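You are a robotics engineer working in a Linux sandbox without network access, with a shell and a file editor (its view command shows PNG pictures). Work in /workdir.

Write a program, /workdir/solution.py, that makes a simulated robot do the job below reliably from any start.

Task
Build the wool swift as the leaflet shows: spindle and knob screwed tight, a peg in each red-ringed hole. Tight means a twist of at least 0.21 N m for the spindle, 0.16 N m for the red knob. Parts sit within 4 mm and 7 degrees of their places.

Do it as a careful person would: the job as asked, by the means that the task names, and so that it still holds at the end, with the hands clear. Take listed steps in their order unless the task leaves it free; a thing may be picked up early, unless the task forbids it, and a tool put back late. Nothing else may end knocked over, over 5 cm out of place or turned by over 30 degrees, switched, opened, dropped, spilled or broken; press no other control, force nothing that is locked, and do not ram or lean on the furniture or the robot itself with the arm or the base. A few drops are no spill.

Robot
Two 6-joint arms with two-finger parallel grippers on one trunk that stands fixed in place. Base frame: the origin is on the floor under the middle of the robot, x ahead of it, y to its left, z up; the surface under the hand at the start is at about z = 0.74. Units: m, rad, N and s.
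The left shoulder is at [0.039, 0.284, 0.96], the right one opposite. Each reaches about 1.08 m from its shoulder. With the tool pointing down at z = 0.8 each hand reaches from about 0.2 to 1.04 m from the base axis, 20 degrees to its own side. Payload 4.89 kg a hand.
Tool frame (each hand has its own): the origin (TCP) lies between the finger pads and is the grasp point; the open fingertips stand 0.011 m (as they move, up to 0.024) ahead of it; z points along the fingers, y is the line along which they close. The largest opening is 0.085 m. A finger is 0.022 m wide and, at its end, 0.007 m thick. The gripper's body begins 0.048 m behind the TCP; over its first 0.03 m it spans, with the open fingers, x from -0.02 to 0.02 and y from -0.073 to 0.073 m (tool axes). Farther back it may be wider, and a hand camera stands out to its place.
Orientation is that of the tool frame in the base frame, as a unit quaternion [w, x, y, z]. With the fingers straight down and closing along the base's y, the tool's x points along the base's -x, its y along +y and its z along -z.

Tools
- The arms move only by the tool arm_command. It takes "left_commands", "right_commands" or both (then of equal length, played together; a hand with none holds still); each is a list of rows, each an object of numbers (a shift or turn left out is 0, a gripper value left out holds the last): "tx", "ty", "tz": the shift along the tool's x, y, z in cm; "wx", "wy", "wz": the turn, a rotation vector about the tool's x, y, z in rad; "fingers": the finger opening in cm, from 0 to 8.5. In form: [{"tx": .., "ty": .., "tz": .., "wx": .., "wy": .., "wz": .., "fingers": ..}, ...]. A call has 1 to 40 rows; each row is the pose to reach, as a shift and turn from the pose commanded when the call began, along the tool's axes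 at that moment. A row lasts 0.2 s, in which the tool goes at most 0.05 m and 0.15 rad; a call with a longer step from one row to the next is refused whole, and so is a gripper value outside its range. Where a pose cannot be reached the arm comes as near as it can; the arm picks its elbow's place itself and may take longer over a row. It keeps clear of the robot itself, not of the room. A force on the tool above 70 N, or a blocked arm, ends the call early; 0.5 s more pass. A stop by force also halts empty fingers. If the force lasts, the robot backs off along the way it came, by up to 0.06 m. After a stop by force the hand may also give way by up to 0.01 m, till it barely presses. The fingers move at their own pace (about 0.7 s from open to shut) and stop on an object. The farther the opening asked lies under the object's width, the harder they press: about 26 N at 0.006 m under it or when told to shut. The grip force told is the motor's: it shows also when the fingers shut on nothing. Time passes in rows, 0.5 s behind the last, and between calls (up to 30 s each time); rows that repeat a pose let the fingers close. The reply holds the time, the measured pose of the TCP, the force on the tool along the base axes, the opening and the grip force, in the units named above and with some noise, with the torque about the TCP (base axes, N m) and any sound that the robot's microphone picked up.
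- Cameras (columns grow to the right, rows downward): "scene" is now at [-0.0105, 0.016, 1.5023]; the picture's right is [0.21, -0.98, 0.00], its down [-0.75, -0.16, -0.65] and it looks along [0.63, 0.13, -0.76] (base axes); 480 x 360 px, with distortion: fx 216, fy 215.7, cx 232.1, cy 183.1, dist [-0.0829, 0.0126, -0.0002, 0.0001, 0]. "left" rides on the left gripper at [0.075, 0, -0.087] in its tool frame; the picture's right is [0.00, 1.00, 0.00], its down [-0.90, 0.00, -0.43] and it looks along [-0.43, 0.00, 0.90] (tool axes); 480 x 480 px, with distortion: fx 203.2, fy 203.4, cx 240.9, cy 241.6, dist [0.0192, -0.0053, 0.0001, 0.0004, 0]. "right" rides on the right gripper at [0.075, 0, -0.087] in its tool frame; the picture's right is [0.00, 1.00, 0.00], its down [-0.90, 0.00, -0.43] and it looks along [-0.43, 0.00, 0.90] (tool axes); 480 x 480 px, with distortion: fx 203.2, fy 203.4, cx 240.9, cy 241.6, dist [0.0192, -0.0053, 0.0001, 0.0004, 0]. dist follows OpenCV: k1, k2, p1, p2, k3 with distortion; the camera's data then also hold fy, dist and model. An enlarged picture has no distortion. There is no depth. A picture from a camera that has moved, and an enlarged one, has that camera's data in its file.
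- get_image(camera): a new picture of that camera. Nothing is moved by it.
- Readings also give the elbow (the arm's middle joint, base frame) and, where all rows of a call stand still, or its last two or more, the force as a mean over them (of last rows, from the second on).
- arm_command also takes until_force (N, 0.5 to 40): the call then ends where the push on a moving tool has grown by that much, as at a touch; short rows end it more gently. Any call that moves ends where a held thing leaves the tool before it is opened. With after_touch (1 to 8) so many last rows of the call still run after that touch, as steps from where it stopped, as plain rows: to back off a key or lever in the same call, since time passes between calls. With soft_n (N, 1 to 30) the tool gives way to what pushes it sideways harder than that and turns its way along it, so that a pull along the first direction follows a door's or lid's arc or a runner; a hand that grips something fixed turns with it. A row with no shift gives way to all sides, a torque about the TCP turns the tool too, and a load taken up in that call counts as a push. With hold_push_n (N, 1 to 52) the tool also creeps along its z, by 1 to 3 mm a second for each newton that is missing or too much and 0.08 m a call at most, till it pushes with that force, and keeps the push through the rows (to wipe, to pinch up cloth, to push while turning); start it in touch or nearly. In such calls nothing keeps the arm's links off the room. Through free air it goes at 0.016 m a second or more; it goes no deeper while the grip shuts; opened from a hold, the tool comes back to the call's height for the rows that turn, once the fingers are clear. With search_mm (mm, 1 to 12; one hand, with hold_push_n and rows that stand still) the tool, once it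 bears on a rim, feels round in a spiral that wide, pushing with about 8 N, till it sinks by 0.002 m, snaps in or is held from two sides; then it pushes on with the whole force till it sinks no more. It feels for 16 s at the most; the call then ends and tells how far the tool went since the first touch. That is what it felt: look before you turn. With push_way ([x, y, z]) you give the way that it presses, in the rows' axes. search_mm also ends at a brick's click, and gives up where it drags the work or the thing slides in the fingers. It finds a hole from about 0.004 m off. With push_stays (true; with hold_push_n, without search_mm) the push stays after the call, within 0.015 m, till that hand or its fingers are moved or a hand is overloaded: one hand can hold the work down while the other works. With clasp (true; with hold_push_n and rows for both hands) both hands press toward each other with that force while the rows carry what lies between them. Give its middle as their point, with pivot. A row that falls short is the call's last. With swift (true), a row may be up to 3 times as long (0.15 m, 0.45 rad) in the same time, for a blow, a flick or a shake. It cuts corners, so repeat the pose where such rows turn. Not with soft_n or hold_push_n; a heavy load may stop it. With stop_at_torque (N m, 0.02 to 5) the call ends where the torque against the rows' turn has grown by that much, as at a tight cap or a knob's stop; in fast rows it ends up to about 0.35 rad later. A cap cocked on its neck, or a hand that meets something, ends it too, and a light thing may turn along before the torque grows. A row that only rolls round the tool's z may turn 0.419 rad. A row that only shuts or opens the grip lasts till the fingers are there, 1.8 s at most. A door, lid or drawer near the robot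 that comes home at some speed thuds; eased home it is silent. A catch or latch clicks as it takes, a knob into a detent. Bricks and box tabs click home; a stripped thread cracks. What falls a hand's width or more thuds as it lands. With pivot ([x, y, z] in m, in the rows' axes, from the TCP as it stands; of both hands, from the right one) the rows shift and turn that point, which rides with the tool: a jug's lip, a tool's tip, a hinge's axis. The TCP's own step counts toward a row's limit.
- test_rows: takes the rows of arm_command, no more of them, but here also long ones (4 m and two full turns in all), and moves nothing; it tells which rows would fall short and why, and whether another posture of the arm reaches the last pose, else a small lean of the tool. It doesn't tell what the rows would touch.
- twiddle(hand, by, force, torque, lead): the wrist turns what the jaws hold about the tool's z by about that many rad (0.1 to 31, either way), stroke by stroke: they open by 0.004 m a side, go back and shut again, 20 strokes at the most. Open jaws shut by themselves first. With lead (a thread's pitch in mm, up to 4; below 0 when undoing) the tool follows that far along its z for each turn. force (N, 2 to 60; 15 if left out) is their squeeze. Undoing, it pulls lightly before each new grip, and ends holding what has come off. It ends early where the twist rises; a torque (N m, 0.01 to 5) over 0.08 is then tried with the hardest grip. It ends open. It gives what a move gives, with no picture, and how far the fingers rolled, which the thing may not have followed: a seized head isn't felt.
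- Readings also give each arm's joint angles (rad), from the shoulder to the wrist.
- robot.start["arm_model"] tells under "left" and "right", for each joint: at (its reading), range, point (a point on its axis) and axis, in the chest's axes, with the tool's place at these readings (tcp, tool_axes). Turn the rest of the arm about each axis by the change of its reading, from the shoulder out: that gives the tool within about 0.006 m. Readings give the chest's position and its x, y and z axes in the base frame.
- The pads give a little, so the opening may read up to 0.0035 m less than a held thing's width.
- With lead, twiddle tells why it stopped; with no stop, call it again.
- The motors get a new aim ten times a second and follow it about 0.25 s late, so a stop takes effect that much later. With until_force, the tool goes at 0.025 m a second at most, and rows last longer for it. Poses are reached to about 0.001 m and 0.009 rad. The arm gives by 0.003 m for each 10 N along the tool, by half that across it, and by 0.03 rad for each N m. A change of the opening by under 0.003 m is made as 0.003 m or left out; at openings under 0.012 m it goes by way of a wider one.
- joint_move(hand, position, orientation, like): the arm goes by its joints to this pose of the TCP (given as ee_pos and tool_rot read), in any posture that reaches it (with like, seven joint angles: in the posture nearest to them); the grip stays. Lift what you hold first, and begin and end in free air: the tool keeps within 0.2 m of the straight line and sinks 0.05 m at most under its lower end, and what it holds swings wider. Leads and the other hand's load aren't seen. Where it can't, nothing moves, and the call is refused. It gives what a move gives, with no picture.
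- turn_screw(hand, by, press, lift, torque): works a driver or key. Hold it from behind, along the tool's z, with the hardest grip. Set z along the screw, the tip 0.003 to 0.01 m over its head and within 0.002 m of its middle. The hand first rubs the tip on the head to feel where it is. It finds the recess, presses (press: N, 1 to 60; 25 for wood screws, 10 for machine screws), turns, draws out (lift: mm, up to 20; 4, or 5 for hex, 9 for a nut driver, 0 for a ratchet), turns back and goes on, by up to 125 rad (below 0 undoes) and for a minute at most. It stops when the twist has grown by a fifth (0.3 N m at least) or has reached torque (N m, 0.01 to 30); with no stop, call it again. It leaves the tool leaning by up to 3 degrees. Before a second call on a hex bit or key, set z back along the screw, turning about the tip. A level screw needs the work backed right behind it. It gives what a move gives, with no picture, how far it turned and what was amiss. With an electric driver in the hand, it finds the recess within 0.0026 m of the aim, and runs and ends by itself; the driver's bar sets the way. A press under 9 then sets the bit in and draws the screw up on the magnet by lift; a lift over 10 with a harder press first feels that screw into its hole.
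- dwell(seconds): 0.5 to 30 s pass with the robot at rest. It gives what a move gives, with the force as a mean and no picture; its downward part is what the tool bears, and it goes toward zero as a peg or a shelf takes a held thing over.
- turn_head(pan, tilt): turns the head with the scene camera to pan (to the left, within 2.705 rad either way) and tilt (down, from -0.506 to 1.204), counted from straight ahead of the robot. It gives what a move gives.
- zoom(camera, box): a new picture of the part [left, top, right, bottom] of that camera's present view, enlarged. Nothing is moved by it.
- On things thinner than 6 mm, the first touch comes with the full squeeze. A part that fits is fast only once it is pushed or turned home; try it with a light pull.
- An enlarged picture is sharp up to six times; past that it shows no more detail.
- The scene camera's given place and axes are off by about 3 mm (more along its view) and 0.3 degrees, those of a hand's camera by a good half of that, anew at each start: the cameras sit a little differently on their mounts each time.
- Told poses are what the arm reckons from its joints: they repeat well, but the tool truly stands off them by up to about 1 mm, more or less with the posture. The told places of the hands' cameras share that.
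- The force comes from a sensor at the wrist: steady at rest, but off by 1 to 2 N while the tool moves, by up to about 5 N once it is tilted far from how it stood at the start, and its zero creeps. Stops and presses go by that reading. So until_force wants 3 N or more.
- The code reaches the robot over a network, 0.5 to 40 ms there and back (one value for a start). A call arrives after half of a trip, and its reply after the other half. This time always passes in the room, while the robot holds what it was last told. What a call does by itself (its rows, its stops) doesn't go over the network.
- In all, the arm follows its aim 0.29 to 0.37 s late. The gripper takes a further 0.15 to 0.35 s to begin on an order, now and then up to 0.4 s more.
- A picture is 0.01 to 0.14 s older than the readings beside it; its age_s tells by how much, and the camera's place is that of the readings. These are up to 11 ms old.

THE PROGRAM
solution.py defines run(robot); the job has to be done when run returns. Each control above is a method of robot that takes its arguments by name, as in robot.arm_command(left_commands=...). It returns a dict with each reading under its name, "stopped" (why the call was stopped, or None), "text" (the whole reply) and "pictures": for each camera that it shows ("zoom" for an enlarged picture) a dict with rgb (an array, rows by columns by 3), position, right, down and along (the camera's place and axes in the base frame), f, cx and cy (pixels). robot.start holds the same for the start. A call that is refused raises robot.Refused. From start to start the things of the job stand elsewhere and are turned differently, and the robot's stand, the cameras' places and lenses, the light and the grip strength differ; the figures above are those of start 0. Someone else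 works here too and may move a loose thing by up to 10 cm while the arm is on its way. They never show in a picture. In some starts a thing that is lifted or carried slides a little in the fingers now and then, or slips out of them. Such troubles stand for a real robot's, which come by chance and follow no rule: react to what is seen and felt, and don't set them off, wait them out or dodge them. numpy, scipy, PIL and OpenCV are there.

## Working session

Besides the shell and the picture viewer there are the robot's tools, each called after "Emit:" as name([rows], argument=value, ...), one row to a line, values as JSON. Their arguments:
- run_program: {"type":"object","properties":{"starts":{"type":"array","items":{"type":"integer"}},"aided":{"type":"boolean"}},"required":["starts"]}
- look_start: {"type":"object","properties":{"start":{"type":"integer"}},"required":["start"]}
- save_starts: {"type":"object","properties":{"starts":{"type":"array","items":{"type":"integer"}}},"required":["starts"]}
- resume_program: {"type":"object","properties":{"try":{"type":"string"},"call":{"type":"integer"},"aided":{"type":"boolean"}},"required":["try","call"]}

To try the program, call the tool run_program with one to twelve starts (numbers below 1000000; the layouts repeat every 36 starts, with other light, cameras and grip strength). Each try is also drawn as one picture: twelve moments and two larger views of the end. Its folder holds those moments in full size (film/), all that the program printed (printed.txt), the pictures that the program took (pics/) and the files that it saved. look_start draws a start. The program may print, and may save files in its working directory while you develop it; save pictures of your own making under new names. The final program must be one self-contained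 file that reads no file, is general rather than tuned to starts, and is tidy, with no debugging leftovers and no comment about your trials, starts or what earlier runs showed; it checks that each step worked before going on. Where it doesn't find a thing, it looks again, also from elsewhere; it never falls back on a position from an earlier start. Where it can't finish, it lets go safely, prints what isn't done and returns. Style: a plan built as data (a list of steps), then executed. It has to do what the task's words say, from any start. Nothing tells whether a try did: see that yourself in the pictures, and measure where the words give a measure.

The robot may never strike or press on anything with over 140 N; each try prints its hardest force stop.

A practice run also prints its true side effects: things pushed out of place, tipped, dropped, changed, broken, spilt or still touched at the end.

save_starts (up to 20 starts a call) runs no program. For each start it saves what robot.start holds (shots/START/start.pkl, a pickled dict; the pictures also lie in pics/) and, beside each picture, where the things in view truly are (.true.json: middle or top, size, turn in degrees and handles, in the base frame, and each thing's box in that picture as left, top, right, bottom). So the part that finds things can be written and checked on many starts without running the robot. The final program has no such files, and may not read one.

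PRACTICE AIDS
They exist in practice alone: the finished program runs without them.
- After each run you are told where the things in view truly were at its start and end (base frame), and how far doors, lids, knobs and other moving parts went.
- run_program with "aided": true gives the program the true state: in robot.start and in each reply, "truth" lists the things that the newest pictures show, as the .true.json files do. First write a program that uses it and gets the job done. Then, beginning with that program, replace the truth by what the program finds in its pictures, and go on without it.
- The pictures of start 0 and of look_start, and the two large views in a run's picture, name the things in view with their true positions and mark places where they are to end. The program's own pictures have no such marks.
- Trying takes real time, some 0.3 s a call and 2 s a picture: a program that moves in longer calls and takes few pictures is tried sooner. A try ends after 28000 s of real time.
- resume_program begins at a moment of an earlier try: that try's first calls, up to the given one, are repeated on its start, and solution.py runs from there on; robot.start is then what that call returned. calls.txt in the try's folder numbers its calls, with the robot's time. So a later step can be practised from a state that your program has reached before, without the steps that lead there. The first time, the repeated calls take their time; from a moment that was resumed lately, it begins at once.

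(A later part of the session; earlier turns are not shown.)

```bash
cd /workdir; cat src/e_arm.py src/f_bench.py
```

```text
# ---------------------------------------------------------------- one arm

DOWN = spin(Y * np.pi)
MOST_LEAN = 58 * DEG
ROW_KEYS = ("tx", "ty", "tz", "wx", "wy", "wz")


def pointing(place, yaw=0.0, lean=(0, 0, 0)):
    """A tool pose: fingers down, turned by yaw about the vertical, then leant by a rotation vector."""
    return frame(place, lean) @ spin(Z * yaw) @ DOWN


@dataclass
class Posture:
    """The arm's joints from the wrist to the elbow, its heading, its wrist's roll and the reach to spare."""
    joints: np.ndarray
    heading: float
    roll: float
    spare: float


class Arm:
    """Moves one hand, and takes pictures with its camera."""

    def __init__(self, link, side):
        self.link, self.side = link, side
        model = link.state["arm_model"][side]
        points = np.array(model["point"]) + link.state["chest position"]
        across = np.array(model["axis"][1])
        self.base = points[0]
        self.offset = (points[5] - self.base) @ across
        self.upper, self.fore = (np.linalg.norm(np.cross(points[b] - points[a], across)) for a, b in ((1, 3), (3, 4)))
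        self.wrist = np.linalg.norm(points[6, :2] - points[5, :2])
        self.length = points[5, 2] - self.pose[2, 3]
        self.roll_limit = model["range"][6][1] - 0.08
        self.outward = np.sign(self.base[1])
        first = link.state["pictures"][side]
        self.lens = np.array([first["f"], first["cx"], first["cy"], *first["rgb"].shape[1::-1]], float)
        self.mount = inverse(self.pose) @ Picture(first, np.eye(4), []).told
        self.correction = np.eye(4)
        self.held = self.grasp = None
        self.width = self.open_to = self.rest_moment = 0.0
        self.aim, self.aim_checks = self.pose, 1

    def reading(self, name):
        return self.link.state[f"{self.side}_{name}"]

    @property
    def pose(self):
        w, x, y, z = self.reading("tool_rot")
        return frame(self.reading("ee_pos"), Rotation.from_quat([x, y, z, w]).as_rotvec())

    @property
    def opening(self):
        return float(self.reading("grip_width"))

    def posture(self, pose):
        """The elbow-up posture that reaches a tool pose, or None."""
        fingers = pose[:3, 2]
        last = pose[:3, 3] - self.length * fingers
        span = np.linalg.norm((last - self.base)[:2])
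        if span < 0.3:
            return None
        heading = bearing(last - self.base) - np.arcsin(self.offset / span)
        ahead = np.array([np.cos(heading), np.sin(heading), 0])
        across = np.cross(Z, ahead)
        link = unit(np.cross(fingers, across))
        middle = last - self.wrist * link
        first = middle - self.offset * across
        reach = np.linalg.norm(first - self.base)
        spare = self.upper + self.fore - reach
        roll = float(np.arctan2(np.cross(pose[:3, 0], -link) @ fingers, -link @ pose[:3, 0]))
        if spare < 2 * MM or reach < 0.2 or abs(roll) > self.roll_limit or abs(fingers @ across) > 0.9:
            return None
        lift = np.arccos((self.upper ** 2 + reach ** 2 - self.fore ** 2) / (2 * self.upper * reach))
        elbow = self.base + self.upper * carry(spin(-across * lift), (first - self.base) / reach)
        return Posture(np.array([last, middle, first, elbow]), heading, roll, spare)

    def strain(self, pose):
        """How awkward a tool pose is; infinite if it, or the place just above it, is out of reach."""
        lean = angle_between(pose[:3, 2], -Z)
        posture = lean < MOST_LEAN and self.posture(raised(pose, 0.05)) and self.posture(pose)
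        if not posture:
            return np.inf
        return lean / (30 * DEG) + crowding(posture.spare, 2 * MM, 0.06) + 0.1 * abs(posture.roll) - posture.spare + 0.7

    def within_reach(self, pose):
        """The pose, drawn toward the arm's base as far as is needed to reach it."""
        inward = unit((self.base - pose[:3, 3]) * (1, 1, 0))
        return next((drawn for step in range(15) if self.posture(drawn := frame(inward * step * 0.01) @ pose)), pose)

    def overhead(self, place):
        """The tool pose that points down at a place, or as near as it reaches, with the wrist not rolled."""
        pose = self.within_reach(pointing(place, bearing(place - self.base)))
        posture = self.posture(pose)
        if posture is None:
            raise Trouble(f"the {self.side} arm does not reach far enough")
        return pose @ spin(Z * posture.roll)

    def between(self, start, end, shares):
        """Poses on the straight way, with the wrist rolling the way round that its joint allows."""
        def parts(pose):
            lean = swing(-Z, pose[:3, 2])
            yaw = bearing(-(spin(-lean) @ pose)[:3, 0])
            posture = self.posture(pose)
            near = posture.heading + posture.roll if posture else bearing(pose[:3, 3] - self.base)
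            return np.r_[pose[:3, 3], lean, near + wrapped(yaw - near)]
        first, second = parts(start), parts(end)
        if callable(shares):
            change = second - first
            shares = shares(np.linalg.norm(change[:3]), np.linalg.norm(change[3:6]) + abs(change[6]))
        mixes = [first + share * (second - first) for share in shares]
        return [pointing(mix[:3], mix[6], mix[3:6]) for mix in mixes]

    def leg(self, start, end, step):
        def shares(distance, angle):
            count = int(np.ceil(max(distance / step, angle / 0.13, 1)))
            return np.arange(1, count + 1) / count
        return self.between(start, end, shares)

    def play(self, poses, fingers=None, **options):
        """Sends poses as rows, in as many calls as they need. Tells why the arm was stopped, if it was."""
        while poses:
            rows = []
            for pose in poses[:40]:
                change = inverse(self.aim) @ pose
                turn = turn_of(change)
                if np.linalg.norm(turn) > 2.9:
                    break
                rows.append(dict(zip(ROW_KEYS, np.r_[change[:3, 3] * 100, turn].tolist())))
                if fingers is not None:
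                    rows[-1]["fingers"] = 100 * min(fingers, 85 * MM)
            stopped = self.link.call("arm_command", **{f"{self.side}_commands": rows}, **options)["stopped"]
            if stopped:
                self.lose_aim()
                return stopped
            self.aim, poses = poses[len(rows) - 1], poses[len(rows):]
        return None

    def lose_aim(self):
        self.aim, self.aim_checks = self.pose, 1

    def check_aim(self):
        """Rows count from the commanded pose, which is not told. In free air the measured one scatters round it."""
        error = inverse(self.aim) @ self.pose
        if np.linalg.norm(error[:3, 3]) > 1.5 * MM or np.linalg.norm(turn_of(error)) > 0.015:
            return self.lose_aim()
        self.aim_checks = min(self.aim_checks + 1, 5)
        self.aim = self.aim @ frame(error[:3, 3] / self.aim_checks, turn_of(error) / self.aim_checks)

    def move(self, *waypoints, fingers=None, step=0.04):
        """Goes through the waypoints in free air. Short last rows make the arm end where it was sent."""
        end = waypoints[-1]
        before = waypoints[-2] if len(waypoints) > 1 else self.aim
        back = before[:3, 3] - end[:3, 3]
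        back = unit(back) if np.linalg.norm(back) > 6 * MM else Z
        poses = []
        for start, goal in itertools.pairwise([self.aim, *waypoints[:-1], frame(back * 6 * MM) @ end]):
            poses += self.leg(start, goal, step)
        stopped = self.play(poses + [frame(back * 3 * MM) @ end, end, end], fingers)
        if stopped:
            raise Trouble(f"the {self.side} arm was stopped on its way: {stopped}")
        self.check_aim()
        if gap(self.pose, end) > 0.02:
            raise Trouble(f"the {self.side} arm fell short of its goal")

    def settle(self, goal):
        """Goes to a goal nearby as exactly as the arm can."""
        for _ in range(3):
            self.move(goal)
            error = inverse(goal) @ self.pose
            if np.linalg.norm(error[:2, 3]) < 0.4 * MM and np.linalg.norm(turn_of(error)) < 0.005:
                break

    def feel(self, *waypoints, force=4.0, step=2.5 * MM):
        """Goes slowly through the waypoints until something is touched. Tells whether it was."""
        poses = []
        for start, goal in itertools.pairwise([self.aim, *waypoints]):
            poses += self.leg(start, goal, step)
        return bool(self.play(poses, until_force=force))

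    def shut_on(self, width, name):
        self.width, self.open_to = width, self.opening
        self.play([self.aim], fingers=0)
        if abs(self.opening - width) > 3.5 * MM:
            raise Trouble(f"the fingers did not shut on the {name} as they should")

    def release(self):
        if self.opening < self.open_to - 2 * MM:
            self.play([self.aim], fingers=self.open_to)
        self.held, self.open_to = None, 0.0

    @property
    def is_loaded(self):
        return self.opening > max(self.width - 8 * MM, 3 * MM)

    def check_load(self):
        if not self.is_loaded:
            raise Trouble(f"the {self.held.name} slipped out of the fingers")
        self.held.pose = self.load

    def moment(self, centre):
        """The torque that the hand feels about the vertical through a point."""
        return float((self.reading("torque") + np.cross(self.pose[:3, 3] - centre, self.reading("contact_force")))[2])

    def solids(self):
        return [solid.moved(self.pose) for solid in hand_solids(self.opening)]

    @property
    def load(self):
        """The pose of the held part."""
        return self.pose @ self.grasp

    def zoom(self, box):
        data = self.link.call("zoom", camera=self.side, box=[float(edge) for edge in box])["pictures"]["zoom"]
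        return Picture(data, self.correction, self.solids())

    def picture_of(self, points):
        """An enlarged picture of the square part of the view that holds these points."""
        local = carry(inverse(self.pose @ self.mount), points)
        size = self.lens[3:]
        pixels = np.clip(self.lens[0] * local[:, :2] / np.maximum(local[:, 2:], 0.02) + self.lens[1:3], 0, size)
        low, high = pixels.min(0), pixels.max(0)
        half = np.clip((high - low).max() / 2, size.min() / 12, size.min() / 2 - 8)
        middle = np.clip((low + high) / 2, half, size - half)
        return self.zoom([*(middle - half), *(middle + half)])


class Link:
    """The robot's controls, with the newest readings."""

    def __init__(self, robot):
        self.robot = robot
        self.state = dict(robot.start)

    def call(self, control, **arguments):
        try:
            reply = getattr(self.robot, control)(**arguments)
        except self.robot.Refused as refusal:
            raise Trouble(f"{control} was refused: {refusal}") from refusal
        self.state.update(reply)
        return reply


# ---------------------------------------------------------------- what stands where

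@dataclass(eq=False)
class Part:
    name: str
    kind: Kind
    pose: np.ndarray = None
    built: bool = False
    lost_at: np.ndarray = None

    def solids(self):
        return [solid.moved(self.pose) for solid in self.kind.shape.solids]

    def lose(self, last_pose):
        self.pose, self.lost_at = None, last_pose


ON_TABLE = {"parts board": BOARD, "lower foot": FOOT_BELOW, "upper foot": FOOT_ABOVE, "dark arm": ARM_BELOW,
            "pale arm": ARM_ABOVE, "leaflet": LEAFLET, "spindle": SPINDLE}
# The board's kit, with the place of each part's origin on the board in mm.
ON_BOARD = {"spacer": (SPACER, (32, -45, 23)), "bearing ring": (BEARING, (-30, -75, 16.5)),
            "collar": (COLLAR, (32, -125, 16.5)), "knob": (KNOB, (35, 20, 24.5)),
            "peg 1": (PEG, (30, 80, 12)), "peg 2": (PEG, (-30, 80, 12)),
            "peg 3": (PEG, (30, 135, 12)), "peg 4": (PEG, (-30, 135, 12))}
TABLE_TOP = Solid(frame((0.8, 0.2, TABLE - 0.1)), np.array([0.6, 1.2, 0.1]))
SIGHTED = 0.35


def nearest_alike(part, pose):
    """Of the poses that look the same, the one turned least from the part's last."""
    if part.kind.period_at(pose) != np.pi:
        return pose
    return max(pose, pose @ spin(Z * np.pi), key=lambda each: each[:3, 0] @ part.pose[:3, 0])


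class Bench:
    """The things on the table as last seen, and the room between them."""

    def __init__(self):
        self.parts = {name: Part(name, kind) for name, kind in ON_TABLE.items()}
        self.parts.update({name: Part(name, kind) for name, (kind, _) in ON_BOARD.items()})
        self.front = None

    def __getitem__(self, name):
        return self.parts[name]

    def solids(self, *but):
        return [solid for part in self.parts.values() if part.pose is not None and part not in but
                for solid in part.solids()]

    def top_near(self, pose, *but):
        """The height of the highest thing within a hand's width of a place."""
        points = np.vstack([carry(part.pose, part.kind.shape.skin) for part in self.parts.values()
                            if part.pose is not None and part not in but] + [np.r_[pose[:2, 3], TABLE]])
        return float(points[np.linalg.norm(points[:, :2] - pose[:2, 3], axis=-1) < 0.045, 2].max())

    def may_rest(self, part, pose):
        """Whether a thing can be there: on the table, not inside another one, and the leaflet facing the robot."""
        if pose[0, 3] < self.front or (part.kind is LEAFLET and (pose[0, 3] < 0.7 or pose[0, 0] < 0.85)):
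            return False
        points, solids = carry(pose, part.kind.spots), self.solids(*self.riding_on(part))
        covered = np.mean(np.any([solid.distance(points) < 1.5 * MM for solid in solids], 0))
        return covered < 0.3 and clearance(carry(pose, part.kind.shape.skin), solids) > -5 * MM

    def riding_on(self, part):
        """A part and all that goes with it when it is moved."""
        if part.kind is BOARD:
            kit = [self[name] for name in ON_BOARD if self[name].pose is not None and not self[name].built]
            return [part] + [each for each in kit if part.pose is not None and clearance(
                carry(each.pose, each.kind.shape.skin), part.solids()) < 2 * MM]
        return [other for other in self.parts.values() if other.built] if part.built else [part]

    def shift(self, part, moved):
        """Notes that a part has moved. When the swift's arms spin, its feet stay."""
        spins = part.built and part.kind in (ARM_BELOW, ARM_ABOVE)
        axis = self["spindle"].pose[:3, 3] if spins else None
        for other in self.riding_on(part):
            stays = spins and other.kind not in (ARM_BELOW, ARM_ABOVE, PEG)
            other.pose = (frame(carry(moved, axis) - axis) if stays else moved) @ other.pose

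    def spot(self, pictures, part, levels=(TABLE,)):
        """Poses at which the pictures may show a part, the most likely first."""
        found = [each for level in levels for rest in part.kind.rests
                 for each in sightings(pictures, part.kind, raised(rest, level), lambda pose: self.may_rest(part, pose))]
        return [pose for merit, pose in sorted(found, key=lambda each: -each[0]) if merit > SIGHTED]

    def read_survey(self, pictures):
        """Notes the things that have not been seen yet. Tells the names of those still missing."""
        self.front = self.front or TopView(pictures, TABLE).front_edge()
        for name in ON_TABLE:
            part = self[name]
            if part.pose is None:
                part.pose = next(iter(self.spot(pictures, part)), None)
                if part.kind is BOARD and part.pose is not None:
                    self.stock_board(pictures)
        return [name for name in ON_TABLE if self[name].pose is None and name != "leaflet"]

    def review(self, pictures, but):
        """Notes the new place of each thing on the table that the pictures should show, but do not."""
        for part in (self[name] for name in ON_TABLE if name != "leaflet"):
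            is_base = part.name == "lower foot"
            if part is but or part.pose is None or (part.built and not is_base):
                continue
            spots = carry(part.pose, part.kind.spots)
            in_view = np.any([picture.shows(spots) for picture in pictures], 0).mean() > 0.6
            if in_view and refit(pictures, part.kind, part.pose, 6, self.solids(part))[0] < SIGHTED:
                near = [pose for pose in self.spot(pictures, part) if gap(pose, part.pose) < 0.15]
                if near:
                    self.shift(part, nearest_alike(part, near[0]) @ inverse(part.pose))

    def stock_board(self, pictures):
        """Expects the kit at its places on the board, whichever way round the board shows its colours."""
        def kit(board):
            return {name: board @ frame(np.array(place) * MM) for name, (_, place) in ON_BOARD.items()}
        board = self["parts board"]
        board.pose = max(board.pose, board.pose @ spin(Z * np.pi), key=lambda pose: sum(
            colour_share(pictures, self[name].kind, place) for name, place in kit(pose).items()))
        for name, pose in kit(board.pose).items():
            self[name].pose = pose

    def room(self, arm, pose, opening, solids):
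        """The least distance from the arm at a tool pose to the solids and the table; negative if out of reach."""
        posture = arm.posture(pose)
        if posture is None:
            return -1.0
        solids = solids + [TABLE_TOP]
        least = clearance(carry(pose, hand_skin(round(opening / MM))), solids)
        for (start, end), radius in zip(itertools.pairwise(posture.joints), (0.055, 0.06, 0.085)):
            least = min(least, clearance(np.linspace(start, end, 8), solids, radius + least) - radius)
        return least

    def squeeze(self, arm, tool, opening, solids):
        """How tight it is for the open hand to come down to a tool pose. The tips may end close above a top."""
        if self.room(arm, tool, opening, solids) < 0.5 * MM:
            return np.inf
        rooms = (self.room(arm, raised(tool, height * MM), opening, solids) for height in (9, 28, 50))
        return 2 * crowding(min(rooms), 2.5 * MM, 10 * MM)

    def choose_site(self, left, right):
        """A pose for the lower foot that leaves room for the whole swift, in reach of both hands."""
        lower, upper, pale = self["lower foot"], self["upper foot"], self["pale arm"]
        others = self.solids(lower, upper)
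        tall = [solid for name in (*ON_BOARD, "leaflet") if self[name].pose is not None for solid in self[name].solids()]
        foot = FOOT_BELOW.shape.skin[::7]
        cross = np.vstack([foot, carry(spin(Z * np.pi / 2), foot)])
        spokes = [spin(Z * angle * DEG)[:3, 0] for angle in (45, 135, 225, 315)]
        swift = np.array([spoke * length + Z * 0.02 for spoke in spokes for length in np.linspace(0.05, 0.2, 8)])

        def judge(site):
            feet, arms = carry(site, cross), carry(site, swift)
            cost = crowding(feet[:, 0].min() - self.front, 0.012, 0.035)
            cost += crowding(clearance(feet, others, 0.06), 0.018, 0.06)
            cost += crowding(clearance(carry(site, foot), upper.solids(), 0.05), 0.018, 0.05)
            cost += crowding(clearance(arms, tall, 0.12), 0.06, 0.12)
            cost += crowding(np.linalg.norm((arms - pale.pose[:3, 3])[:, :2], axis=-1).min(), 0.08, 0.14)
            reaches = [(left, site[:3, 3])] + [(right, carry(site, spoke * RED_RING * MM)) for spoke in spokes]
            for arm, place in reaches if np.isfinite(cost) else ():
                posture = arm.posture(pointing(place + Z * 0.2, bearing(place - arm.base)))
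                cost += crowding(posture.spare if posture else -1, 0.01, 0.08)
            return cost, site

        places = itertools.product(spread(self.front + 0.12, 0.72, 0.02), spread(-0.15, 0.45, 0.02), range(0, 180, 15))
        options = [(np.hypot(x - 0.52, y - 0.12) / 0.12 + 0.1 * abs(np.cos(2 * yaw * DEG)),
                    frame((x, y, TABLE), Z * yaw * DEG) @ FOOT_BELOW.rests[0]) for x, y, yaw in places]
        site = cheapest(options, judge)[1]
        if site is None:
            raise Trouble("there is no room on the table to build the swift")
        return site

    def free_places(self, part, near, rests):
        """(cost, pose) pairs for setting a part down on the table, the nearer to a place the cheaper."""
        places = itertools.product(spread(self.front + 0.07, 0.8, 0.05), spread(-0.25, 0.6, 0.05), rests)
        return [(np.hypot(x - near[0], y - near[1]) / 0.15, frame((x, y, TABLE), Z * yaw) @ rest)
                for x, y, rest in places for yaw in spread(0, part.kind.period_at(rest), 30 * DEG)[:-1]]

    def lying_cost(self, part, pose):
        points = carry(pose, part.kind.shape.skin[::3])
        return (crowding(points[:, 0].min() - self.front, 0.03, 0.08)
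                + crowding(clearance(points, self.solids(part), 0.07), 0.025, 0.07))
```

```bash
cd /workdir; cat src/g_grips.py src/h_moves.py
```

```text
# ---------------------------------------------------------------- choosing grips

TIP_GAP = 1.5 * MM
STROKE = 85 * DEG
FOOT_END = Hold(0, 45, 6)
ARM_SIDE = Hold(0, 36, 6)
TILTS = np.array([0, 12, -12, 24, -24, 36, -36, 46, -46, 53, -53]) * DEG


@dataclass
class Move:
    """One pick and place: the arm, its tool pose at the pick, the part's width there, the opening, and where to."""
    arm: Arm
    tool: np.ndarray
    width: float
    opening: float
    goal: np.ndarray
    is_last: bool = True


def tool_at(point, closing, tilt, hold, floor):
    """The tool pose that holds a point from above, tilted about the closing direction, with the tips above a floor."""
    fingers = carry(spin(closing * tilt), unit(closing * closing[2] - Z))
    sideways = np.cross(closing, fingers)
    spare = point[2] - floor - TIP_GAP - 11 * MM * abs(sideways[2])
    depth = min(hold.depth * MM, spare / -fingers[2])
    if depth < min(hold.depth * MM, 0):
        return None
    tool = frame(point + fingers * (depth - tip_reach(hold.width * MM)))
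    tool[:3, :3] = np.stack([sideways, closing, fingers], -1)
    return tool


def level_directions(step=15):
    return [spin(Z * angle * DEG)[:3, 0] for angle in range(0, 360, step)]


def grips(kind, pose, holds=None, floor=None, tilts=TILTS):
    """(hold, tool pose) pairs for a part at this pose. A bar is held beside its middle, which the camera then sees."""
    floor = floor or carry(pose, kind.shape.skin)[:, 2].min()
    for hold in holds or kind.holds:
        if kind.is_round and is_upright(pose):
            closings = [] if hold.on_faces else level_directions()
        else:
            across = unit(np.cross(Z, pose[:3, 2])) if kind.is_round else pose[:3, 1]
            closings = [side * (pose[:3, 2] if hold.on_faces else across) for side in (1, -1)]
        for closing, tilt in itertools.product(closings, tilts):
            point = carry(pose, Z * hold.height * MM) + np.cross(closing, Z) * hold.aside * MM
            tool = tool_at(point, closing, tilt, hold, floor)
            if tool is not None:
                yield hold, tool


def shuts_freely(kind, pose, hold, tool):
    """Whether nothing but the pads meets the part when the fingers shut."""
    own = [solid.moved(pose) for solid in kind.shape.solids]
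    return clearance(carry(tool, hand_skin(round(hold.width + 2))), own) > 0.3 * MM


def alike(kind, pose):
    """The poses in which a part fills the same place."""
    return [pose @ spin(Z * angle * DEG) for angle in range(0, 360, 15 if kind.is_round else 180)]


class Planner:
    """Finds the arm and the grip that can take a part to a goal."""

    def __init__(self, bench, arms):
        self.bench, self.arms = bench, arms

    def best_goal(self, arm, part, tool_in_part, opening, goals):
        """The cost and the goal at which a grip is easiest to let go of."""
        others = self.bench.solids(part)
        tools = [(goal @ tool_in_part, goal) for goal in goals]
        options = [(arm.strain(tool), (tool, goal)) for tool, goal in tools]
        return cheapest(options, lambda option: (self.bench.squeeze(arm, option[0], opening, others), option[1]), 6)

    def direct(self, part, pose, goals):
        """The cost and the move that takes a part from a pose to a goal in one go."""
        others = self.bench.solids(part)

        def judge(option):
            arm, hold, tool, opening = option
            if not shuts_freely(part.kind, pose, hold, tool):
                return np.inf, None
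            cost = self.bench.squeeze(arm, tool, opening, others)
            if np.isinf(cost):
                return cost, None
            further, goal = self.best_goal(arm, part, inverse(pose) @ tool, opening, goals)
            return cost + further, Move(arm, tool, hold.width * MM, opening, goal)

        options = []
        for (hold, tool), arm in itertools.product(grips(part.kind, pose), self.arms):
            hides_tip = part.kind.has_tip and tool[:3, 0] @ pose[:3, 2] > 0.3
            lean = min(angle_between((goal @ inverse(pose) @ tool)[:3, 2], -Z) for goal in goals[:2])
            if lean < MOST_LEAN and not hides_tip:
                cost = hold.cost + arm.strain(tool) + 0.1 * angle_between(tool[:3, 0], arm.pose[:3, 0])
                options += [(cost + extra, (arm, hold, tool, (hold.width + gape) * MM)) for gape, extra in ((16, 0), (9, 0.8))]
        return cheapest(options, judge, 14)

    def by_way_of_table(self, part, goals):
        """The move that sets a part down where and how it can then be taken to a goal."""
        def judge(place):
            cost = self.bench.lying_cost(part, place)
            cost += self.direct(part, place, goals)[0] if np.isfinite(cost) else 0
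            if np.isinf(cost):
                return cost, None
            further, move = self.direct(part, part.pose, self.same_rest(part, place))
            return cost + further, move

        if self.direct(part, part.pose, [part.pose])[1] is None:
            return None
        near = (part.pose[:3, 3] + goals[0][:3, 3]) / 2
        move = cheapest(self.bench.free_places(part, near, part.kind.rests), judge, 6)[1]
        if move:
            move.is_last = False
        return move

    @staticmethod
    def same_rest(part, place):
        """The goals that leave a part resting at this place. One that already lies so keeps its side up."""
        if part.kind.is_round and not is_upright(place) and not is_upright(part.pose):
            return [frame(place[:3, 3], Z * (bearing(place[:3, 2]) - bearing(part.pose[:3, 2])))
                    @ frame(-part.pose[:3, 3]) @ part.pose]
        return alike(part.kind, place)

    def plan(self, part, goals):
        """The next move that brings a part toward a goal, or None."""
        return self.direct(part, part.pose, goals)[1] or self.by_way_of_table(part, goals)

    def aside(self, arm):
        """A free place on the table where the held part can be set down with the present grip."""
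        part = arm.held
        part.pose = arm.load

        def judge(place):
            cost = self.bench.lying_cost(part, place)
            if np.isinf(cost):
                return cost, None
            further, goal = self.best_goal(arm, part, inverse(arm.grasp), arm.open_to, alike(part.kind, place))
            return cost + further, goal

        goal = cheapest(self.bench.free_places(part, part.pose[:3, 3], part.kind.rests), judge, 6)[1]
        if goal is None:
            raise Trouble(f"there is no room to set the {part.name} down")
        return goal

    def steadying(self, arm, feet):
        """A tool pose on the end of a foot that leans away and leaves the room over the spindle to the other hand."""
        solids = self.bench.solids() + [drum(110, 120, 400).moved(feet[0].pose)]
        options = []
        for foot, side, flip, tilt in itertools.product(feet, (1, -1), (1, -1), (28, 38, 48)):
            outward = side * foot.pose[:3, 0]
            tool = tool_at(foot.pose[:3, 3] + outward * 0.105, flip * np.cross(Z, outward), flip * tilt * DEG, FOOT_END, TABLE)
            options.append((arm.strain(tool) + 3 * (1 - outward[1] * arm.outward), tool))
        tool = cheapest(options, lambda tool: (self.bench.squeeze(arm, tool, FOOT_END.opening, solids), tool))[1]
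        if tool is None:
            raise Trouble("there is no room to hold the feet")
        return tool

    def turning(self, arm, part, hold, underside, tilts, others):
        """A tool pose on an upright part from which the hand can turn it clockwise by a stroke."""
        def judge(tool):
            if not shuts_freely(part.kind, part.pose, hold, tool):
                return np.inf, None
            return max(self.bench.squeeze(arm, pose, hold.opening, others) for pose in swept(tool)), tool

        def swept(tool):
            return [turned_about(tool, part.pose[:3, 3], -Z * angle) for angle in np.linspace(0, STROKE, 4)]

        away = unit(arm.base * (0, 1, 0))
        options = [(max(map(arm.strain, swept(tool))) + 2 * swept(tool)[1][:3, 2] @ away, tool)
                   for _, tool in grips(part.kind, part.pose, [hold], part.pose[2, 3] + underside * MM, tilts)]
        tool = cheapest(options, judge, 10)[1]
        if tool is None:
            raise Trouble(f"there is no room to turn the {part.name}")
        return tool

    def swinging(self, bar, angle):
        """The arm and the tool pose on one of the swift's arms from which they can be turned by an angle."""
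        options = []
        for arm, side, flip in itertools.product(self.arms, (1, -1), (1, -1)):
            tool = tool_at(carry(bar.pose, X * side * 0.088), flip * bar.pose[:3, 1], 0, ARM_SIDE, TABLE)
            options.append((arm.strain(tool) + arm.strain(turned_about(tool, bar.pose[:3, 3], Z * angle)), (arm, tool)))
        choice = cheapest(options, lambda pair: (self.bench.squeeze(*pair, ARM_SIDE.opening, self.bench.solids()), pair))[1]
        if choice is None:
            raise Trouble("there is no room to turn the arms")
        return choice


# ---------------------------------------------------------------- moving about and looking

# Rounds of views over the table: hand, x, y, yaw and outward lean in degrees.
SURVEYS = ((("left", 0.5, 0.5, 0, 0), ("left", 0.8, 0.5, 0, 10), ("right", 0.5, -0.15, 0, 0), ("right", 0.8, -0.15, 0, 10)),
           (("right", 0.62, -0.3, 90, 0), ("right", 0.8, -0.05, 0, 20), ("right", 0.5, 0.1, 0, 0),
            ("left", 0.75, 0.2, 0, 10), ("left", 0.62, 0.65, -90, 0)))
HIGH = 1.06


class Mover:
    """Takes the hands over the table without touching anything, and keeps track of the things on it."""

    def __init__(self, robot):
        self.link = Link(robot)
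        self.left, self.right = self.arms = [Arm(self.link, side) for side in ("left", "right")]
        self.bench = Bench()
        self.holder = None

    def obstacles(self, arm, *but):
        other = self.right if arm is self.left else self.left
        return self.bench.solids(arm.held, *but) + other.solids() + [CAMERA_BODY.moved(other.pose)]

    def travel(self, arm, goal, fingers=None):
        """Rises, crosses and comes down to the goal, on the lowest way that is clear."""
        for other in self.arms:
            if other not in (arm, self.holder):
                self.park(other)
        self.cross(arm, goal, fingers)

    def park(self, arm):
        goal = pointing((0.4, 0.65 * arm.outward, HIGH))
        if gap(arm.pose, goal) > 0.02:
            self.cross(arm, goal)

    def cross(self, arm, goal, fingers=None):
        start, solids = arm.pose, self.obstacles(arm)
        opening = max(arm.opening, fingers or 0)

        def room(pose):
            least = self.bench.room(arm, pose, opening, solids)
            if arm.held:
                least = min(least, clearance(carry(pose @ arm.grasp, arm.held.kind.shape.skin[::2]), solids + [TABLE_TOP]))
            return least

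        def judge(way):
            cost = 0.0
            for first, second in itertools.pairwise(way):
                for pose in arm.leg(first, second, 0.02):
                    cost = max(cost, 3 * crowding(room(pose), 4 * MM, 25 * MM))
                    if np.isinf(cost):
                        return cost, None
            ends = arm.leg(start, way[0], 0.02)[1:] + arm.leg(goal, way[-1], 0.02)[1:]
            return cost if all(room(pose) > 0 for pose in ends) else np.inf, way

        options = []
        for rise in (0, 0.025, 0.05, 0.08, 0.12, 0.17, 0.24):
            height = max(start[2, 3], goal[2, 3]) + rise
            first, last = (arm.within_reach(raised(pose, height - pose[2, 3])) for pose in (start, goal))
            middle = arm.between(first, last, [0.5])[0]
            nearer = pointing((min(middle[0, 3], 0.6), *middle[1:3, 3]), bearing(-middle[:3, 0]))
            options += [(rise / 0.1, [first, last]), (rise / 0.1 + 1, [first, nearer, last])]
        way = cheapest(options, judge)[1]
        if way is None:
            raise Trouble(f"no clear way for the {arm.side} arm")
        arm.move(*way, goal, fingers=fingers)

    def overview(self, views):
        """Wide pictures from high above the table."""
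        pictures = []
        for side, x, y, yaw, lean in views:
            arm = getattr(self, side)
            self.travel(arm, arm.within_reach(pointing((x, y, HIGH), yaw * DEG, -Y * lean * DEG)), fingers=85 * MM)
            pictures += [arm.zoom(box) for box in ((0, 25, 245, 270), (235, 25, 480, 270))]
        return pictures

    def searches(self, pose):
        """Sets of wide pictures: first from above a place, then of the whole table."""
        x, y = np.clip(pose[:2, 3], (0.45, -0.4), (0.82, 0.8))
        side = "left" if y > 0.1 else "right"
        return map(self.overview, (((side, x, y, 0, 5), (side, x - 0.05, y, 90 * np.sign(0.1 - y), 0)), *SURVEYS))

    def whereabouts(self, part):
        """Sets a part's pose to one guess after another: where it was, then what the searches show."""
        if part.pose is not None:
            yield
        print(f"Looking for the {part.name}.")
        board = self.bench["parts board"]
        last, on_board = part.pose, part in self.bench.riding_on(board)
        for pictures in self.searches(part.lost_at if last is None else last):
            board_was, part.pose = board.pose, last
            self.bench.review(pictures, part)
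            if on_board and gap(board.pose, board_was) > 0:
                last = part.pose
                yield
            part.pose = None
            levels = (TABLE, board.pose[2, 3] + 12 * MM) if part.kind.is_round else (TABLE,)
            for part.pose in self.bench.spot(pictures, part, levels)[:2]:
                yield
        part.lose(part.lost_at if last is None else last)

    def hover(self, pose):
        """Takes the nearer hand over a place, to look at it. Tells which."""
        arm = min(self.arms, key=lambda each: gap(each.pose, pose))
        self.travel(arm, arm.overhead(np.r_[pose[:2, 3], self.bench.top_near(pose) + 0.06]), fingers=85 * MM)
        return arm

    def find_swift(self):
        """Makes sure of where the feet stand."""
        feet = [self.bench[name] for name in ("lower foot", "upper foot") if self.bench[name].built]
        for pictures in self.searches(feet[0].pose):
            self.bench.review(pictures, None)
            arm, centre = self.hover(feet[0].pose), feet[0].pose[:3, 3]
            if self.track(self.close_up(arm, centre, 0.13), feet, centre):
                return
        raise Trouble("the feet were not found")

    def close_up(self, arm, focus, radius):
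        """A picture of the surroundings of a point and of the near parts of what the hand holds."""
        points = focus + radius * np.array(level_directions(45))
        if arm.held:
            load = carry(arm.load, arm.held.kind.shape.skin)
            points = np.vstack([points, load[np.linalg.norm((load - focus)[:, :2], axis=-1) < radius] + Z * 8 * MM])
        return arm.picture_of(points)

    def track(self, picture, parts, centre, spans=((8,),), cover=(), enough=MATCHED):
        """Fits resting parts that move as one to a picture, within one span of mm and degrees after another.
        Tells whether they were there. Glare may hide the colour of a part whose edges fit well."""
        first = parts[0]
        bodies, others = [(part.kind.shape, part.pose) for part in parts], [*self.bench.solids(*parts), *cover]
        found = best_of(match([picture], bodies, others, centre, flat_twists(first.kind, first.pose, *span), HEIGHT_PLAY)
                        for span in spans)
        moved = raised(found.motion, centre[2] - carry(found.motion, centre)[2])
        look = ([picture], first.kind, moved @ first.pose, others)
        is_it = first.built or (notch_agrees(*look) and (found.support > WELL_MATCHED or colour_share(*look) > 0.3))
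        if found.support < enough or not is_it:
            return False
        self.bench.shift(first, moved)
        return True

    def sees(self, arm, part, reach=8):
        """Looks at a resting part, and notes exactly where it is if it is there."""
        middle = carry(part.pose, part.kind.spots).mean(0)
        picture = self.close_up(arm, middle, min(part.kind.radius, 0.09) + 2 * reach * MM)
        return self.track(picture, [part], part.pose[:3, 3], ((reach,), (2 * reach,)))

    def check_grasp(self, arm, picture):
        """Notes how the held part sits in the fingers, as it may have slid."""
        arm.check_load()
        part, pads = arm.held, carry(arm.pose, Z * 15 * MM)
        found = best_of(match([picture], [(part.kind.shape, arm.load)], self.bench.solids(part), pads,
                              twists_of(arm.pose, shift, turn), twists_of(arm.pose, (0, 0, 0.3), (0.3, 0, 0.3)))
                        for shift, turn in (((2, 2, 0), (0, 1.5, 0)), ((8, 3, 8), (0, 12, 0))))
        if found.support < 0.45:
            raise Trouble(f"the {part.name} is not seen in the fingers")
        arm.grasp = inverse(arm.pose) @ found.motion @ arm.load
        part.pose = arm.load
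```

```bash
cd /workdir; cat src/i_builder.py src/j_plan.py
```

```text
# ---------------------------------------------------------------- handling the parts

@dataclass
class Seat:
    """Where a part belongs, in mm and degrees: on which part and where in its frame, how far it sinks
    from the first touch, how far it is then screwed down, and which further parts show the place."""
    on: str
    place: tuple
    yaw: float = 0.0
    depth: float = 0.0
    thread: float = 0.0
    marks: tuple = ()


@dataclass
class Screwing:
    """How a part is screwed down: where it is held to spin it and to tighten it, how high its underside
    is on its axis in mm, and the twist in N m that makes it tight."""
    spin_hold: Hold
    tight_hold: Hold
    underside: float
    twist: float


LEAD = 1.25
TWIST_MARGIN = 0.17
PECKS = np.array([spin(Z * angle * DEG)[:3, 0] * radius * MM
                  for radius, angles in ((1.2, (0, 120, 240, 60, 180, 300)), (2.2, range(30, 1100, 108))) for angle in angles])


class Handler(Mover):
    """Picks parts up, puts them in place and turns them."""

    def __init__(self, robot):
        super().__init__(robot)
        self.planner = Planner(self.bench, self.arms)

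    def take(self, part, goals):
        """Finds a part and picks it up. Tells the move that the grip was chosen for."""
        for _ in self.whereabouts(part):
            move = self.planner.plan(part, goals())
            if move is None:
                continue
            self.travel(move.arm, raised(move.tool, 0.05), move.opening)
            move = self.sees(move.arm, part) and self.planner.plan(part, goals())
            if move and self.grip(part, move):
                return move
        raise Trouble(f"the {part.name} was not found where a hand can take it")

    def grip(self, part, move):
        """Comes down on a part, shuts the fingers and lifts it. Tells whether it was still there."""
        arm, planned = move.arm, inverse(move.tool) @ part.pose
        self.travel(arm, raised(move.tool, 0.03), move.opening)
        blocked = arm.feel(move.tool, step=4 * MM) and gap(arm.pose, move.tool) > 3 * MM
        if blocked or not self.sees(arm, part, 4):
            arm.move(raised(move.tool, 0.05))
            return False
        arm.shut_on(move.width, part.name)
        offset = (inverse(arm.pose) @ part.pose - planned)[:3, 3]
        arm.held, arm.grasp = part, frame(offset * (1, 0, 1)) @ planned
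        arm.move(raised(arm.aim, 0.035), step=0.008)
        arm.check_load()
        return True

    def fetch(self, part, goals):
        """Picks a part up with a grip that suits its goal, setting it down and taking it anew if need be."""
        for _ in range(3):
            move = self.take(part, goals)
            if move.is_last:
                return move
            self.lay(move.arm, move.goal)
        raise Trouble(f"no good grip on the {part.name} was found")

    def lay(self, arm, goal):
        """Sets the held part down on the table."""
        self.travel(arm, raised(goal, 0.03) @ inverse(arm.grasp))
        self.check_grasp(arm, self.close_up(arm, goal[:3, 3], 0.07))
        arm.feel(raised(goal, 0.012) @ inverse(arm.grasp), raised(goal, -0.008) @ inverse(arm.grasp))
        arm.check_load()
        if arm.load[2, 3] - goal[2, 3] > 5 * MM:
            raise Trouble(f"something is in the way of the {arm.held.name}")
        arm.held.pose = raised(arm.load, goal[2, 3] - arm.load[2, 3])
        self.let_go(arm)

    def let_go(self, arm):
        """Opens the fingers and rises until they are clear of the part and of the spindle."""
        arm.release()
        if arm is self.holder:
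            self.holder = None
        arm.move(arm.within_reach(raised(arm.aim, max(self.bench.top_near(arm.pose) + 0.05 - arm.pose[2, 3], 0.03))),
                 step=0.015)

    def seat_pose(self, seat, height=0.0):
        """The pose of a part in its seat, or so many mm above it."""
        return self.bench[seat.on].pose @ frame(np.array(seat.place) * MM + Z * height * MM, Z * seat.yaw * DEG)

    def find_seat(self, arm, seat, cover=()):
        """Looks at a seat that some solids may cover, and notes exactly where it is. Tells the picture."""
        marks = [self.bench[name] for name in (seat.on, *seat.marks)]
        centre = marks[0].pose[:3, 3]
        picture = self.close_up(arm, np.r_[self.seat_pose(seat)[:2, 3], centre[2]], 0.065)
        if arm.held:
            self.check_grasp(arm, picture)
        if not self.track(picture, marks, centre, ((4, 2), (4, 20), (12, 12)), cover):
            raise Trouble(f"the {seat.on} is not where it was")
        return picture

    def insert(self, arm, seat, turn):
        """Lowers the held part into its seat, looking again if it does not go in."""
        def tool(height):
            return self.seat_pose(seat, seat.thread + height) @ turn @ inverse(arm.grasp)

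        self.travel(arm, tool(seat.depth + 14))
        for _ in range(3):
            self.find_seat(arm, seat)
            if gap(arm.pose, tool(seat.depth + 14)) > 6 * MM:
                self.travel(arm, tool(seat.depth + 14))
                self.find_seat(arm, seat)
            arm.settle(tool(seat.depth + 5))
            if self.lower(arm, tool(0), min(2.5, seat.depth / 2) * MM):
                return
            arm.move(tool(seat.depth + 14), step=0.005)
        raise Trouble(f"the {arm.held.name} does not go in")

    def lower(self, arm, goal, slack):
        """Lowers the hand to a goal, coaxing its part on wherever it catches. Tells whether it got down."""
        beside, caught_at, tries = np.zeros(3), np.inf, None
        while beside is not None:
            arm.feel(frame(beside - Z * 3 * MM) @ goal, step=2 * MM)
            arm.check_load()
            height = arm.pose[2, 3] - goal[2, 3]
            if height < slack:
                return True
            if height < caught_at - 1.5 * MM:
                caught_at, tries = height, self.coax(arm, raised(goal, height), beside)
            beside = next(tries, None)
        return False

    @staticmethod
    def coax(arm, caught, beside):
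        """Tries to free a part from a rim, and yields where to press next. A tip is lifted and set down close by.
        A bore is rubbed along a star with a light push, so that it passes over the middle of its shaft."""
        if arm.held.kind.has_tip:
            for peck in beside + PECKS:
                arm.play([frame(peck + Z * 2 * MM) @ caught] * 2)
                yield peck
            return
        for radius, first in ((1.2, 0), (2.2, 0), (1.6, 22)):
            star = [spin(Z * (first + 135 * tip) * DEG)[:3, 0] * radius * MM for tip in range(9)] + [beside]
            arm.play([frame(point - Z * 1.2 * MM) @ caught for point in star for _ in range(2)])
            yield beside

    def sits(self, arm, part, seat):
        """Looks whether a part is in its seat, and counts it as built if so."""
        seated = Part(part.name, part.kind, self.seat_pose(seat, seat.thread))
        picture = self.find_seat(arm, seat, seated.solids())
        goal = seated.pose = self.seat_pose(seat, seat.thread)
        if self.track(picture, [seated], goal[:3, 3], ((4,),)) and gap(seated.pose, goal) < 2.5 * MM:
            part.pose, part.built = goal, True
        return part.built

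    def clasp(self, arm, tool, hold, name):
        """Comes down on a part that stays where it is, and shuts the fingers."""
        arm.settle(raised(tool, 0.03))
        if arm.feel(tool, step=3 * MM) and gap(arm.pose, tool) > 3 * MM:
            raise Trouble(f"the {arm.side} hand met something on its way to the {name}")
        arm.rest_moment = arm.moment(self.bench["lower foot"].pose[:3, 3])
        arm.shut_on(hold.width * MM, name)

    def steady(self):
        """The left hand takes the end of a foot, so that the swift cannot turn along."""
        arm, feet = self.left, [self.bench["lower foot"], self.bench["upper foot"]]
        self.travel(arm, raised(self.planner.steadying(arm, feet), 0.05), FOOT_END.opening)
        if not self.track(self.close_up(arm, feet[0].pose[:3, 3], 0.11), feet, feet[0].pose[:3, 3], enough=0.4):
            raise Trouble("the feet are not where they were")
        tool = self.planner.steadying(arm, feet)
        self.travel(arm, raised(tool, 0.035))
        self.holder = arm
        self.clasp(arm, tool, FOOT_END, "foot")

    def clasp_to_turn(self, part, seat, hold, underside, tilts):
        """The right hand takes a screwed part."""
        arm, planned_at = self.right, part.pose[:3, 3]
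        tool = self.planner.turning(arm, part, hold, underside, tilts, self.obstacles(arm, part))
        self.travel(arm, raised(tool, self.bench.top_near(part.pose) + 0.04 - tool[2, 3]), hold.opening)
        self.find_seat(arm, seat)
        self.clasp(arm, frame(part.pose[:3, 3] - planned_at) @ tool, hold, part.name)

    def spin_down(self, part, seat):
        """Spins a part in the right hand's fingers with a light grip, until the twist rises or it should be down.
        Tells whether it is about down."""
        seated = self.seat_pose(seat)[2, 3]
        turns = max((part.pose[2, 3] - seated) / (LEAD * MM) + 0.5, 1.5)
        while turns > 0.05:
            reply = self.link.call("twiddle", hand="right", by=min(turns * 2 * np.pi, 30.0), force=15, lead=LEAD)
            self.right.lose_aim()
            rolled = reply["fingers rolled"] / (2 * np.pi)
            turns -= rolled
            part.pose = raised(part.pose, -min(rolled * LEAD * MM, part.pose[2, 3] - seated))
            if reply["stopped"] or rolled < 0.02:
                break
        return part.pose[2, 3] - seated < 1.5 * MM

    def tighten(self, part, twist):
        """Turns the gripped part in small steps until it resists with well over the twist, or the stroke ends.
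        Tells whether it took the twist."""
        arm, centre = self.right, part.pose[:3, 3]
        start, felt, taken = arm.aim, 0.0, 0.0
        for angle in spread(0, STROKE, 3 * DEG)[1:]:
            arm.play([turned_about(start, centre, -Z * angle)])
            before, felt = felt, arm.moment(centre) - arm.rest_moment
            taken = max(taken, min(before, felt))
            if taken > twist + TWIST_MARGIN:
                break
        return taken > twist + TWIST_MARGIN / 3

    def recover(self):
        """Frees both hands after a trouble, setting down what they hold, and looks where the swift now stands."""
        for arm in (self.right, self.left):
            if arm.held and not arm.is_loaded:
                arm.held.lose(arm.load)
                arm.held = None
            if not arm.held:
                self.let_go(arm)
        for arm in self.arms:
            if arm.held:
                part = arm.held
                rise = self.bench.top_near(arm.load, part) + 0.015 - carry(arm.load, part.kind.shape.skin)[:, 2].min()
                arm.move(raised(arm.aim, max(rise, 0.01)), step=0.006)
                self.lay(arm, self.planner.aside(arm))
        if self.bench["lower foot"].built:
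            self.find_swift()


class Builder(Handler):
    """The skills that the plan's steps call."""

    def survey(self):
        pictures = []
        for views in SURVEYS:
            pictures += self.overview(views)
            missing = self.bench.read_survey(pictures)
            if not missing:
                return
        raise Trouble(f"not found: {', '.join(missing)}")

    def found(self, name):
        """Lays the first part at a site with room for the whole swift."""
        part = self.bench[name]
        site = self.bench.choose_site(self.left, self.right)
        move = self.fetch(part, lambda: alike(part.kind, site))
        self.lay(move.arm, move.goal)
        if not self.sees(move.arm, part):
            raise Trouble(f"the {name} does not lie where it was put")
        part.built = True

    def calibrate(self, name):
        """Finds how each hand's camera sits, from views of one part with the wrist rolled differently."""
        part = self.bench[name]
        for arm in sorted(self.arms, key=lambda each: gap(each.pose, part.pose)):
            above = arm.overhead(part.pose[:3, 3] + Z * 0.085)
            pictures = []
            for roll in (-135, -45, 45, 135):
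                self.travel(arm, above @ spin(Z * roll * DEG), fingers=85 * MM)
                pictures.append(self.close_up(arm, part.pose[:3, 3], 0.11))
            arm.correction = mount_correction(pictures, part.kind.shape, part.pose, self.bench.solids(part))
        if not self.sees(arm, part):
            raise Trouble(f"the {name} is not where it was")

    def fit(self, name, seat):
        """Puts a part in its seat, and checks that it stays there."""
        part = self.bench[name]
        if part.lost_at is not None and self.sits(self.hover(self.seat_pose(seat)), part, seat):
            return
        move = self.fetch(part, lambda: alike(part.kind, self.seat_pose(seat, seat.thread)))
        self.insert(move.arm, seat, inverse(self.seat_pose(seat, seat.thread)) @ move.goal)
        self.let_go(move.arm)
        part.lose(part.pose)
        if not self.sits(move.arm, part, seat):
            raise Trouble(f"the {name} does not sit in its place")

    def screw(self, name, seat, how):
        """Screws a part down and tightens it, while the other hand holds the feet."""
        part, is_tight = self.bench[name], False
        self.steady()
        for _ in range(4):
            self.clasp_to_turn(part, seat, how.spin_hold, how.underside, TILTS[:1])
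            is_down = self.spin_down(part, seat)
            self.let_go(self.right)
            if is_down:
                tilts = TILTS[:1] if how.tight_hold is how.spin_hold else TILTS[:5]
                self.clasp_to_turn(part, seat, how.tight_hold, how.underside, tilts)
                is_tight = self.tighten(part, how.twist)
                self.let_go(self.right)
            if is_tight:
                part.pose = self.seat_pose(seat)
                return self.let_go(self.holder)
        raise Trouble(f"the {name} does not get tight")

    def align(self, name, seat):
        """Turns the swift's arms back to their angle over the feet, if they have spun."""
        bar = self.bench[name]
        on_arms = Seat(name, (0, 0, 0), marks=("pale arm",))
        for _ in range(3):
            arm = self.hover(bar.pose)
            self.find_seat(arm, on_arms)
            error = wrapped(bearing(self.seat_pose(seat)[:3, 0]) - bearing(bar.pose[:3, 0]), np.pi)
            if abs(error) < 3 * DEG:
                return
            arm, tool = self.planner.swinging(bar, error)
            self.travel(arm, raised(tool, 0.035), ARM_SIDE.opening)
            self.clasp(arm, tool, ARM_SIDE, name)
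            arm.play([turned_about(tool, bar.pose[:3, 3], Z * angle) for angle in spread(0, error, 1.5 * DEG)])
            self.bench.shift(bar, turned_about(np.eye(4), bar.pose[:3, 3], Z * error))
            self.let_go(arm)
        raise Trouble("the arms do not stay at their angle")

    def withdraw(self):
        for arm in self.arms:
            self.park(arm)


# ---------------------------------------------------------------- the plan

BASE = ("upper foot", "spindle")
CROSS = ("dark arm", "spindle")
SPINDLE_SEAT = Seat("upper foot", (0, 0, 20), 0, 13.5, 7.5, ("lower foot",))
ARM_SEAT = Seat("lower foot", (0, 0, 67), 45, 40, 0, BASE)
KNOB_SEAT = Seat("pale arm", (0, 0, 32), 0, 3.7, 7.7, CROSS)
KNOB_RIM = KNOB.holds[0]
PLAN = [
    ("find the parts", Builder.survey),
    ("lay the lower foot, notch up", Builder.found, "lower foot"),
    ("check the cameras", Builder.calibrate, "lower foot"),
    ("lay the upper foot across it", Builder.fit, "upper foot", Seat("lower foot", (0, 0, 0), 90, 13)),
    ("stand the spindle in the feet", Builder.fit, "spindle", SPINDLE_SEAT),
    ("screw the spindle tight", Builder.screw, "spindle", SPINDLE_SEAT, Screwing(Hold(30, 8, 12), Hold(1.5, 32, 12), -6, 0.21)),
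    ("slide on the wooden spacer", Builder.fit, "spacer", Seat("lower foot", (0, 0, 38), 0, 71, 0, BASE)),
    ("slide on the bearing ring", Builder.fit, "bearing ring", Seat("lower foot", (0, 0, 53.5), 0, 49, 0, BASE)),
    ("slide on the dark arm, notch up", Builder.fit, "dark arm", ARM_SEAT),
    ("lay the pale arm across it", Builder.fit, "pale arm", Seat("dark arm", (0, 0, 0), 90, 31, 0, ("spindle",))),
    ("slide on the brass collar", Builder.fit, "collar", Seat("pale arm", (0, 0, 13.5), 0, 22, 0, CROSS)),
    ("set the red knob on the spindle", Builder.fit, "knob", KNOB_SEAT),
    ("screw the knob tight", Builder.screw, "knob", KNOB_SEAT, Screwing(KNOB_RIM, KNOB_RIM, -12.5, 0.16)),
    ("set the arms between the feet", Builder.align, "dark arm", ARM_SEAT),
    ("put in the first peg", Builder.fit, "peg 1", Seat("dark arm", (RED_RING, 0, 9), 0, 15)),
    ("put in the second peg", Builder.fit, "peg 2", Seat("dark arm", (-RED_RING, 0, 9), 0, 15)),
    ("put in the third peg", Builder.fit, "peg 3", Seat("pale arm", (RED_RING, 0, 9), 0, 15)),
    ("put in the fourth peg", Builder.fit, "peg 4", Seat("pale arm", (-RED_RING, 0, 9), 0, 15)),
    ("check the arms' angle", Builder.align, "dark arm", ARM_SEAT),
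    ("move the hands clear", Builder.withdraw),
]
TRIES = 4


def succeeds(action, *arguments):
    try:
        action(*arguments)
    except Trouble as trouble:
        print(f"Trouble: {trouble}.")
        return False
    return True


def carry_out(builder, skill, arguments):
    """Tries a step several times, freeing the hands after each trouble. Tells whether it was done."""
    for _ in range(TRIES):
        if succeeds(skill, builder, *arguments):
            return True
        any(succeeds(builder.recover) for _ in range(TRIES))
    return False


def run(robot):
    builder = Builder(robot)
    for number, (words, skill, *arguments) in enumerate(PLAN):
        if not carry_out(builder, skill, arguments):
            print(f"Not done: {'; '.join(step[0] for step in PLAN[number:])}.")
            succeeds(builder.withdraw)
            return
        print(f"Done: {words}.")
```

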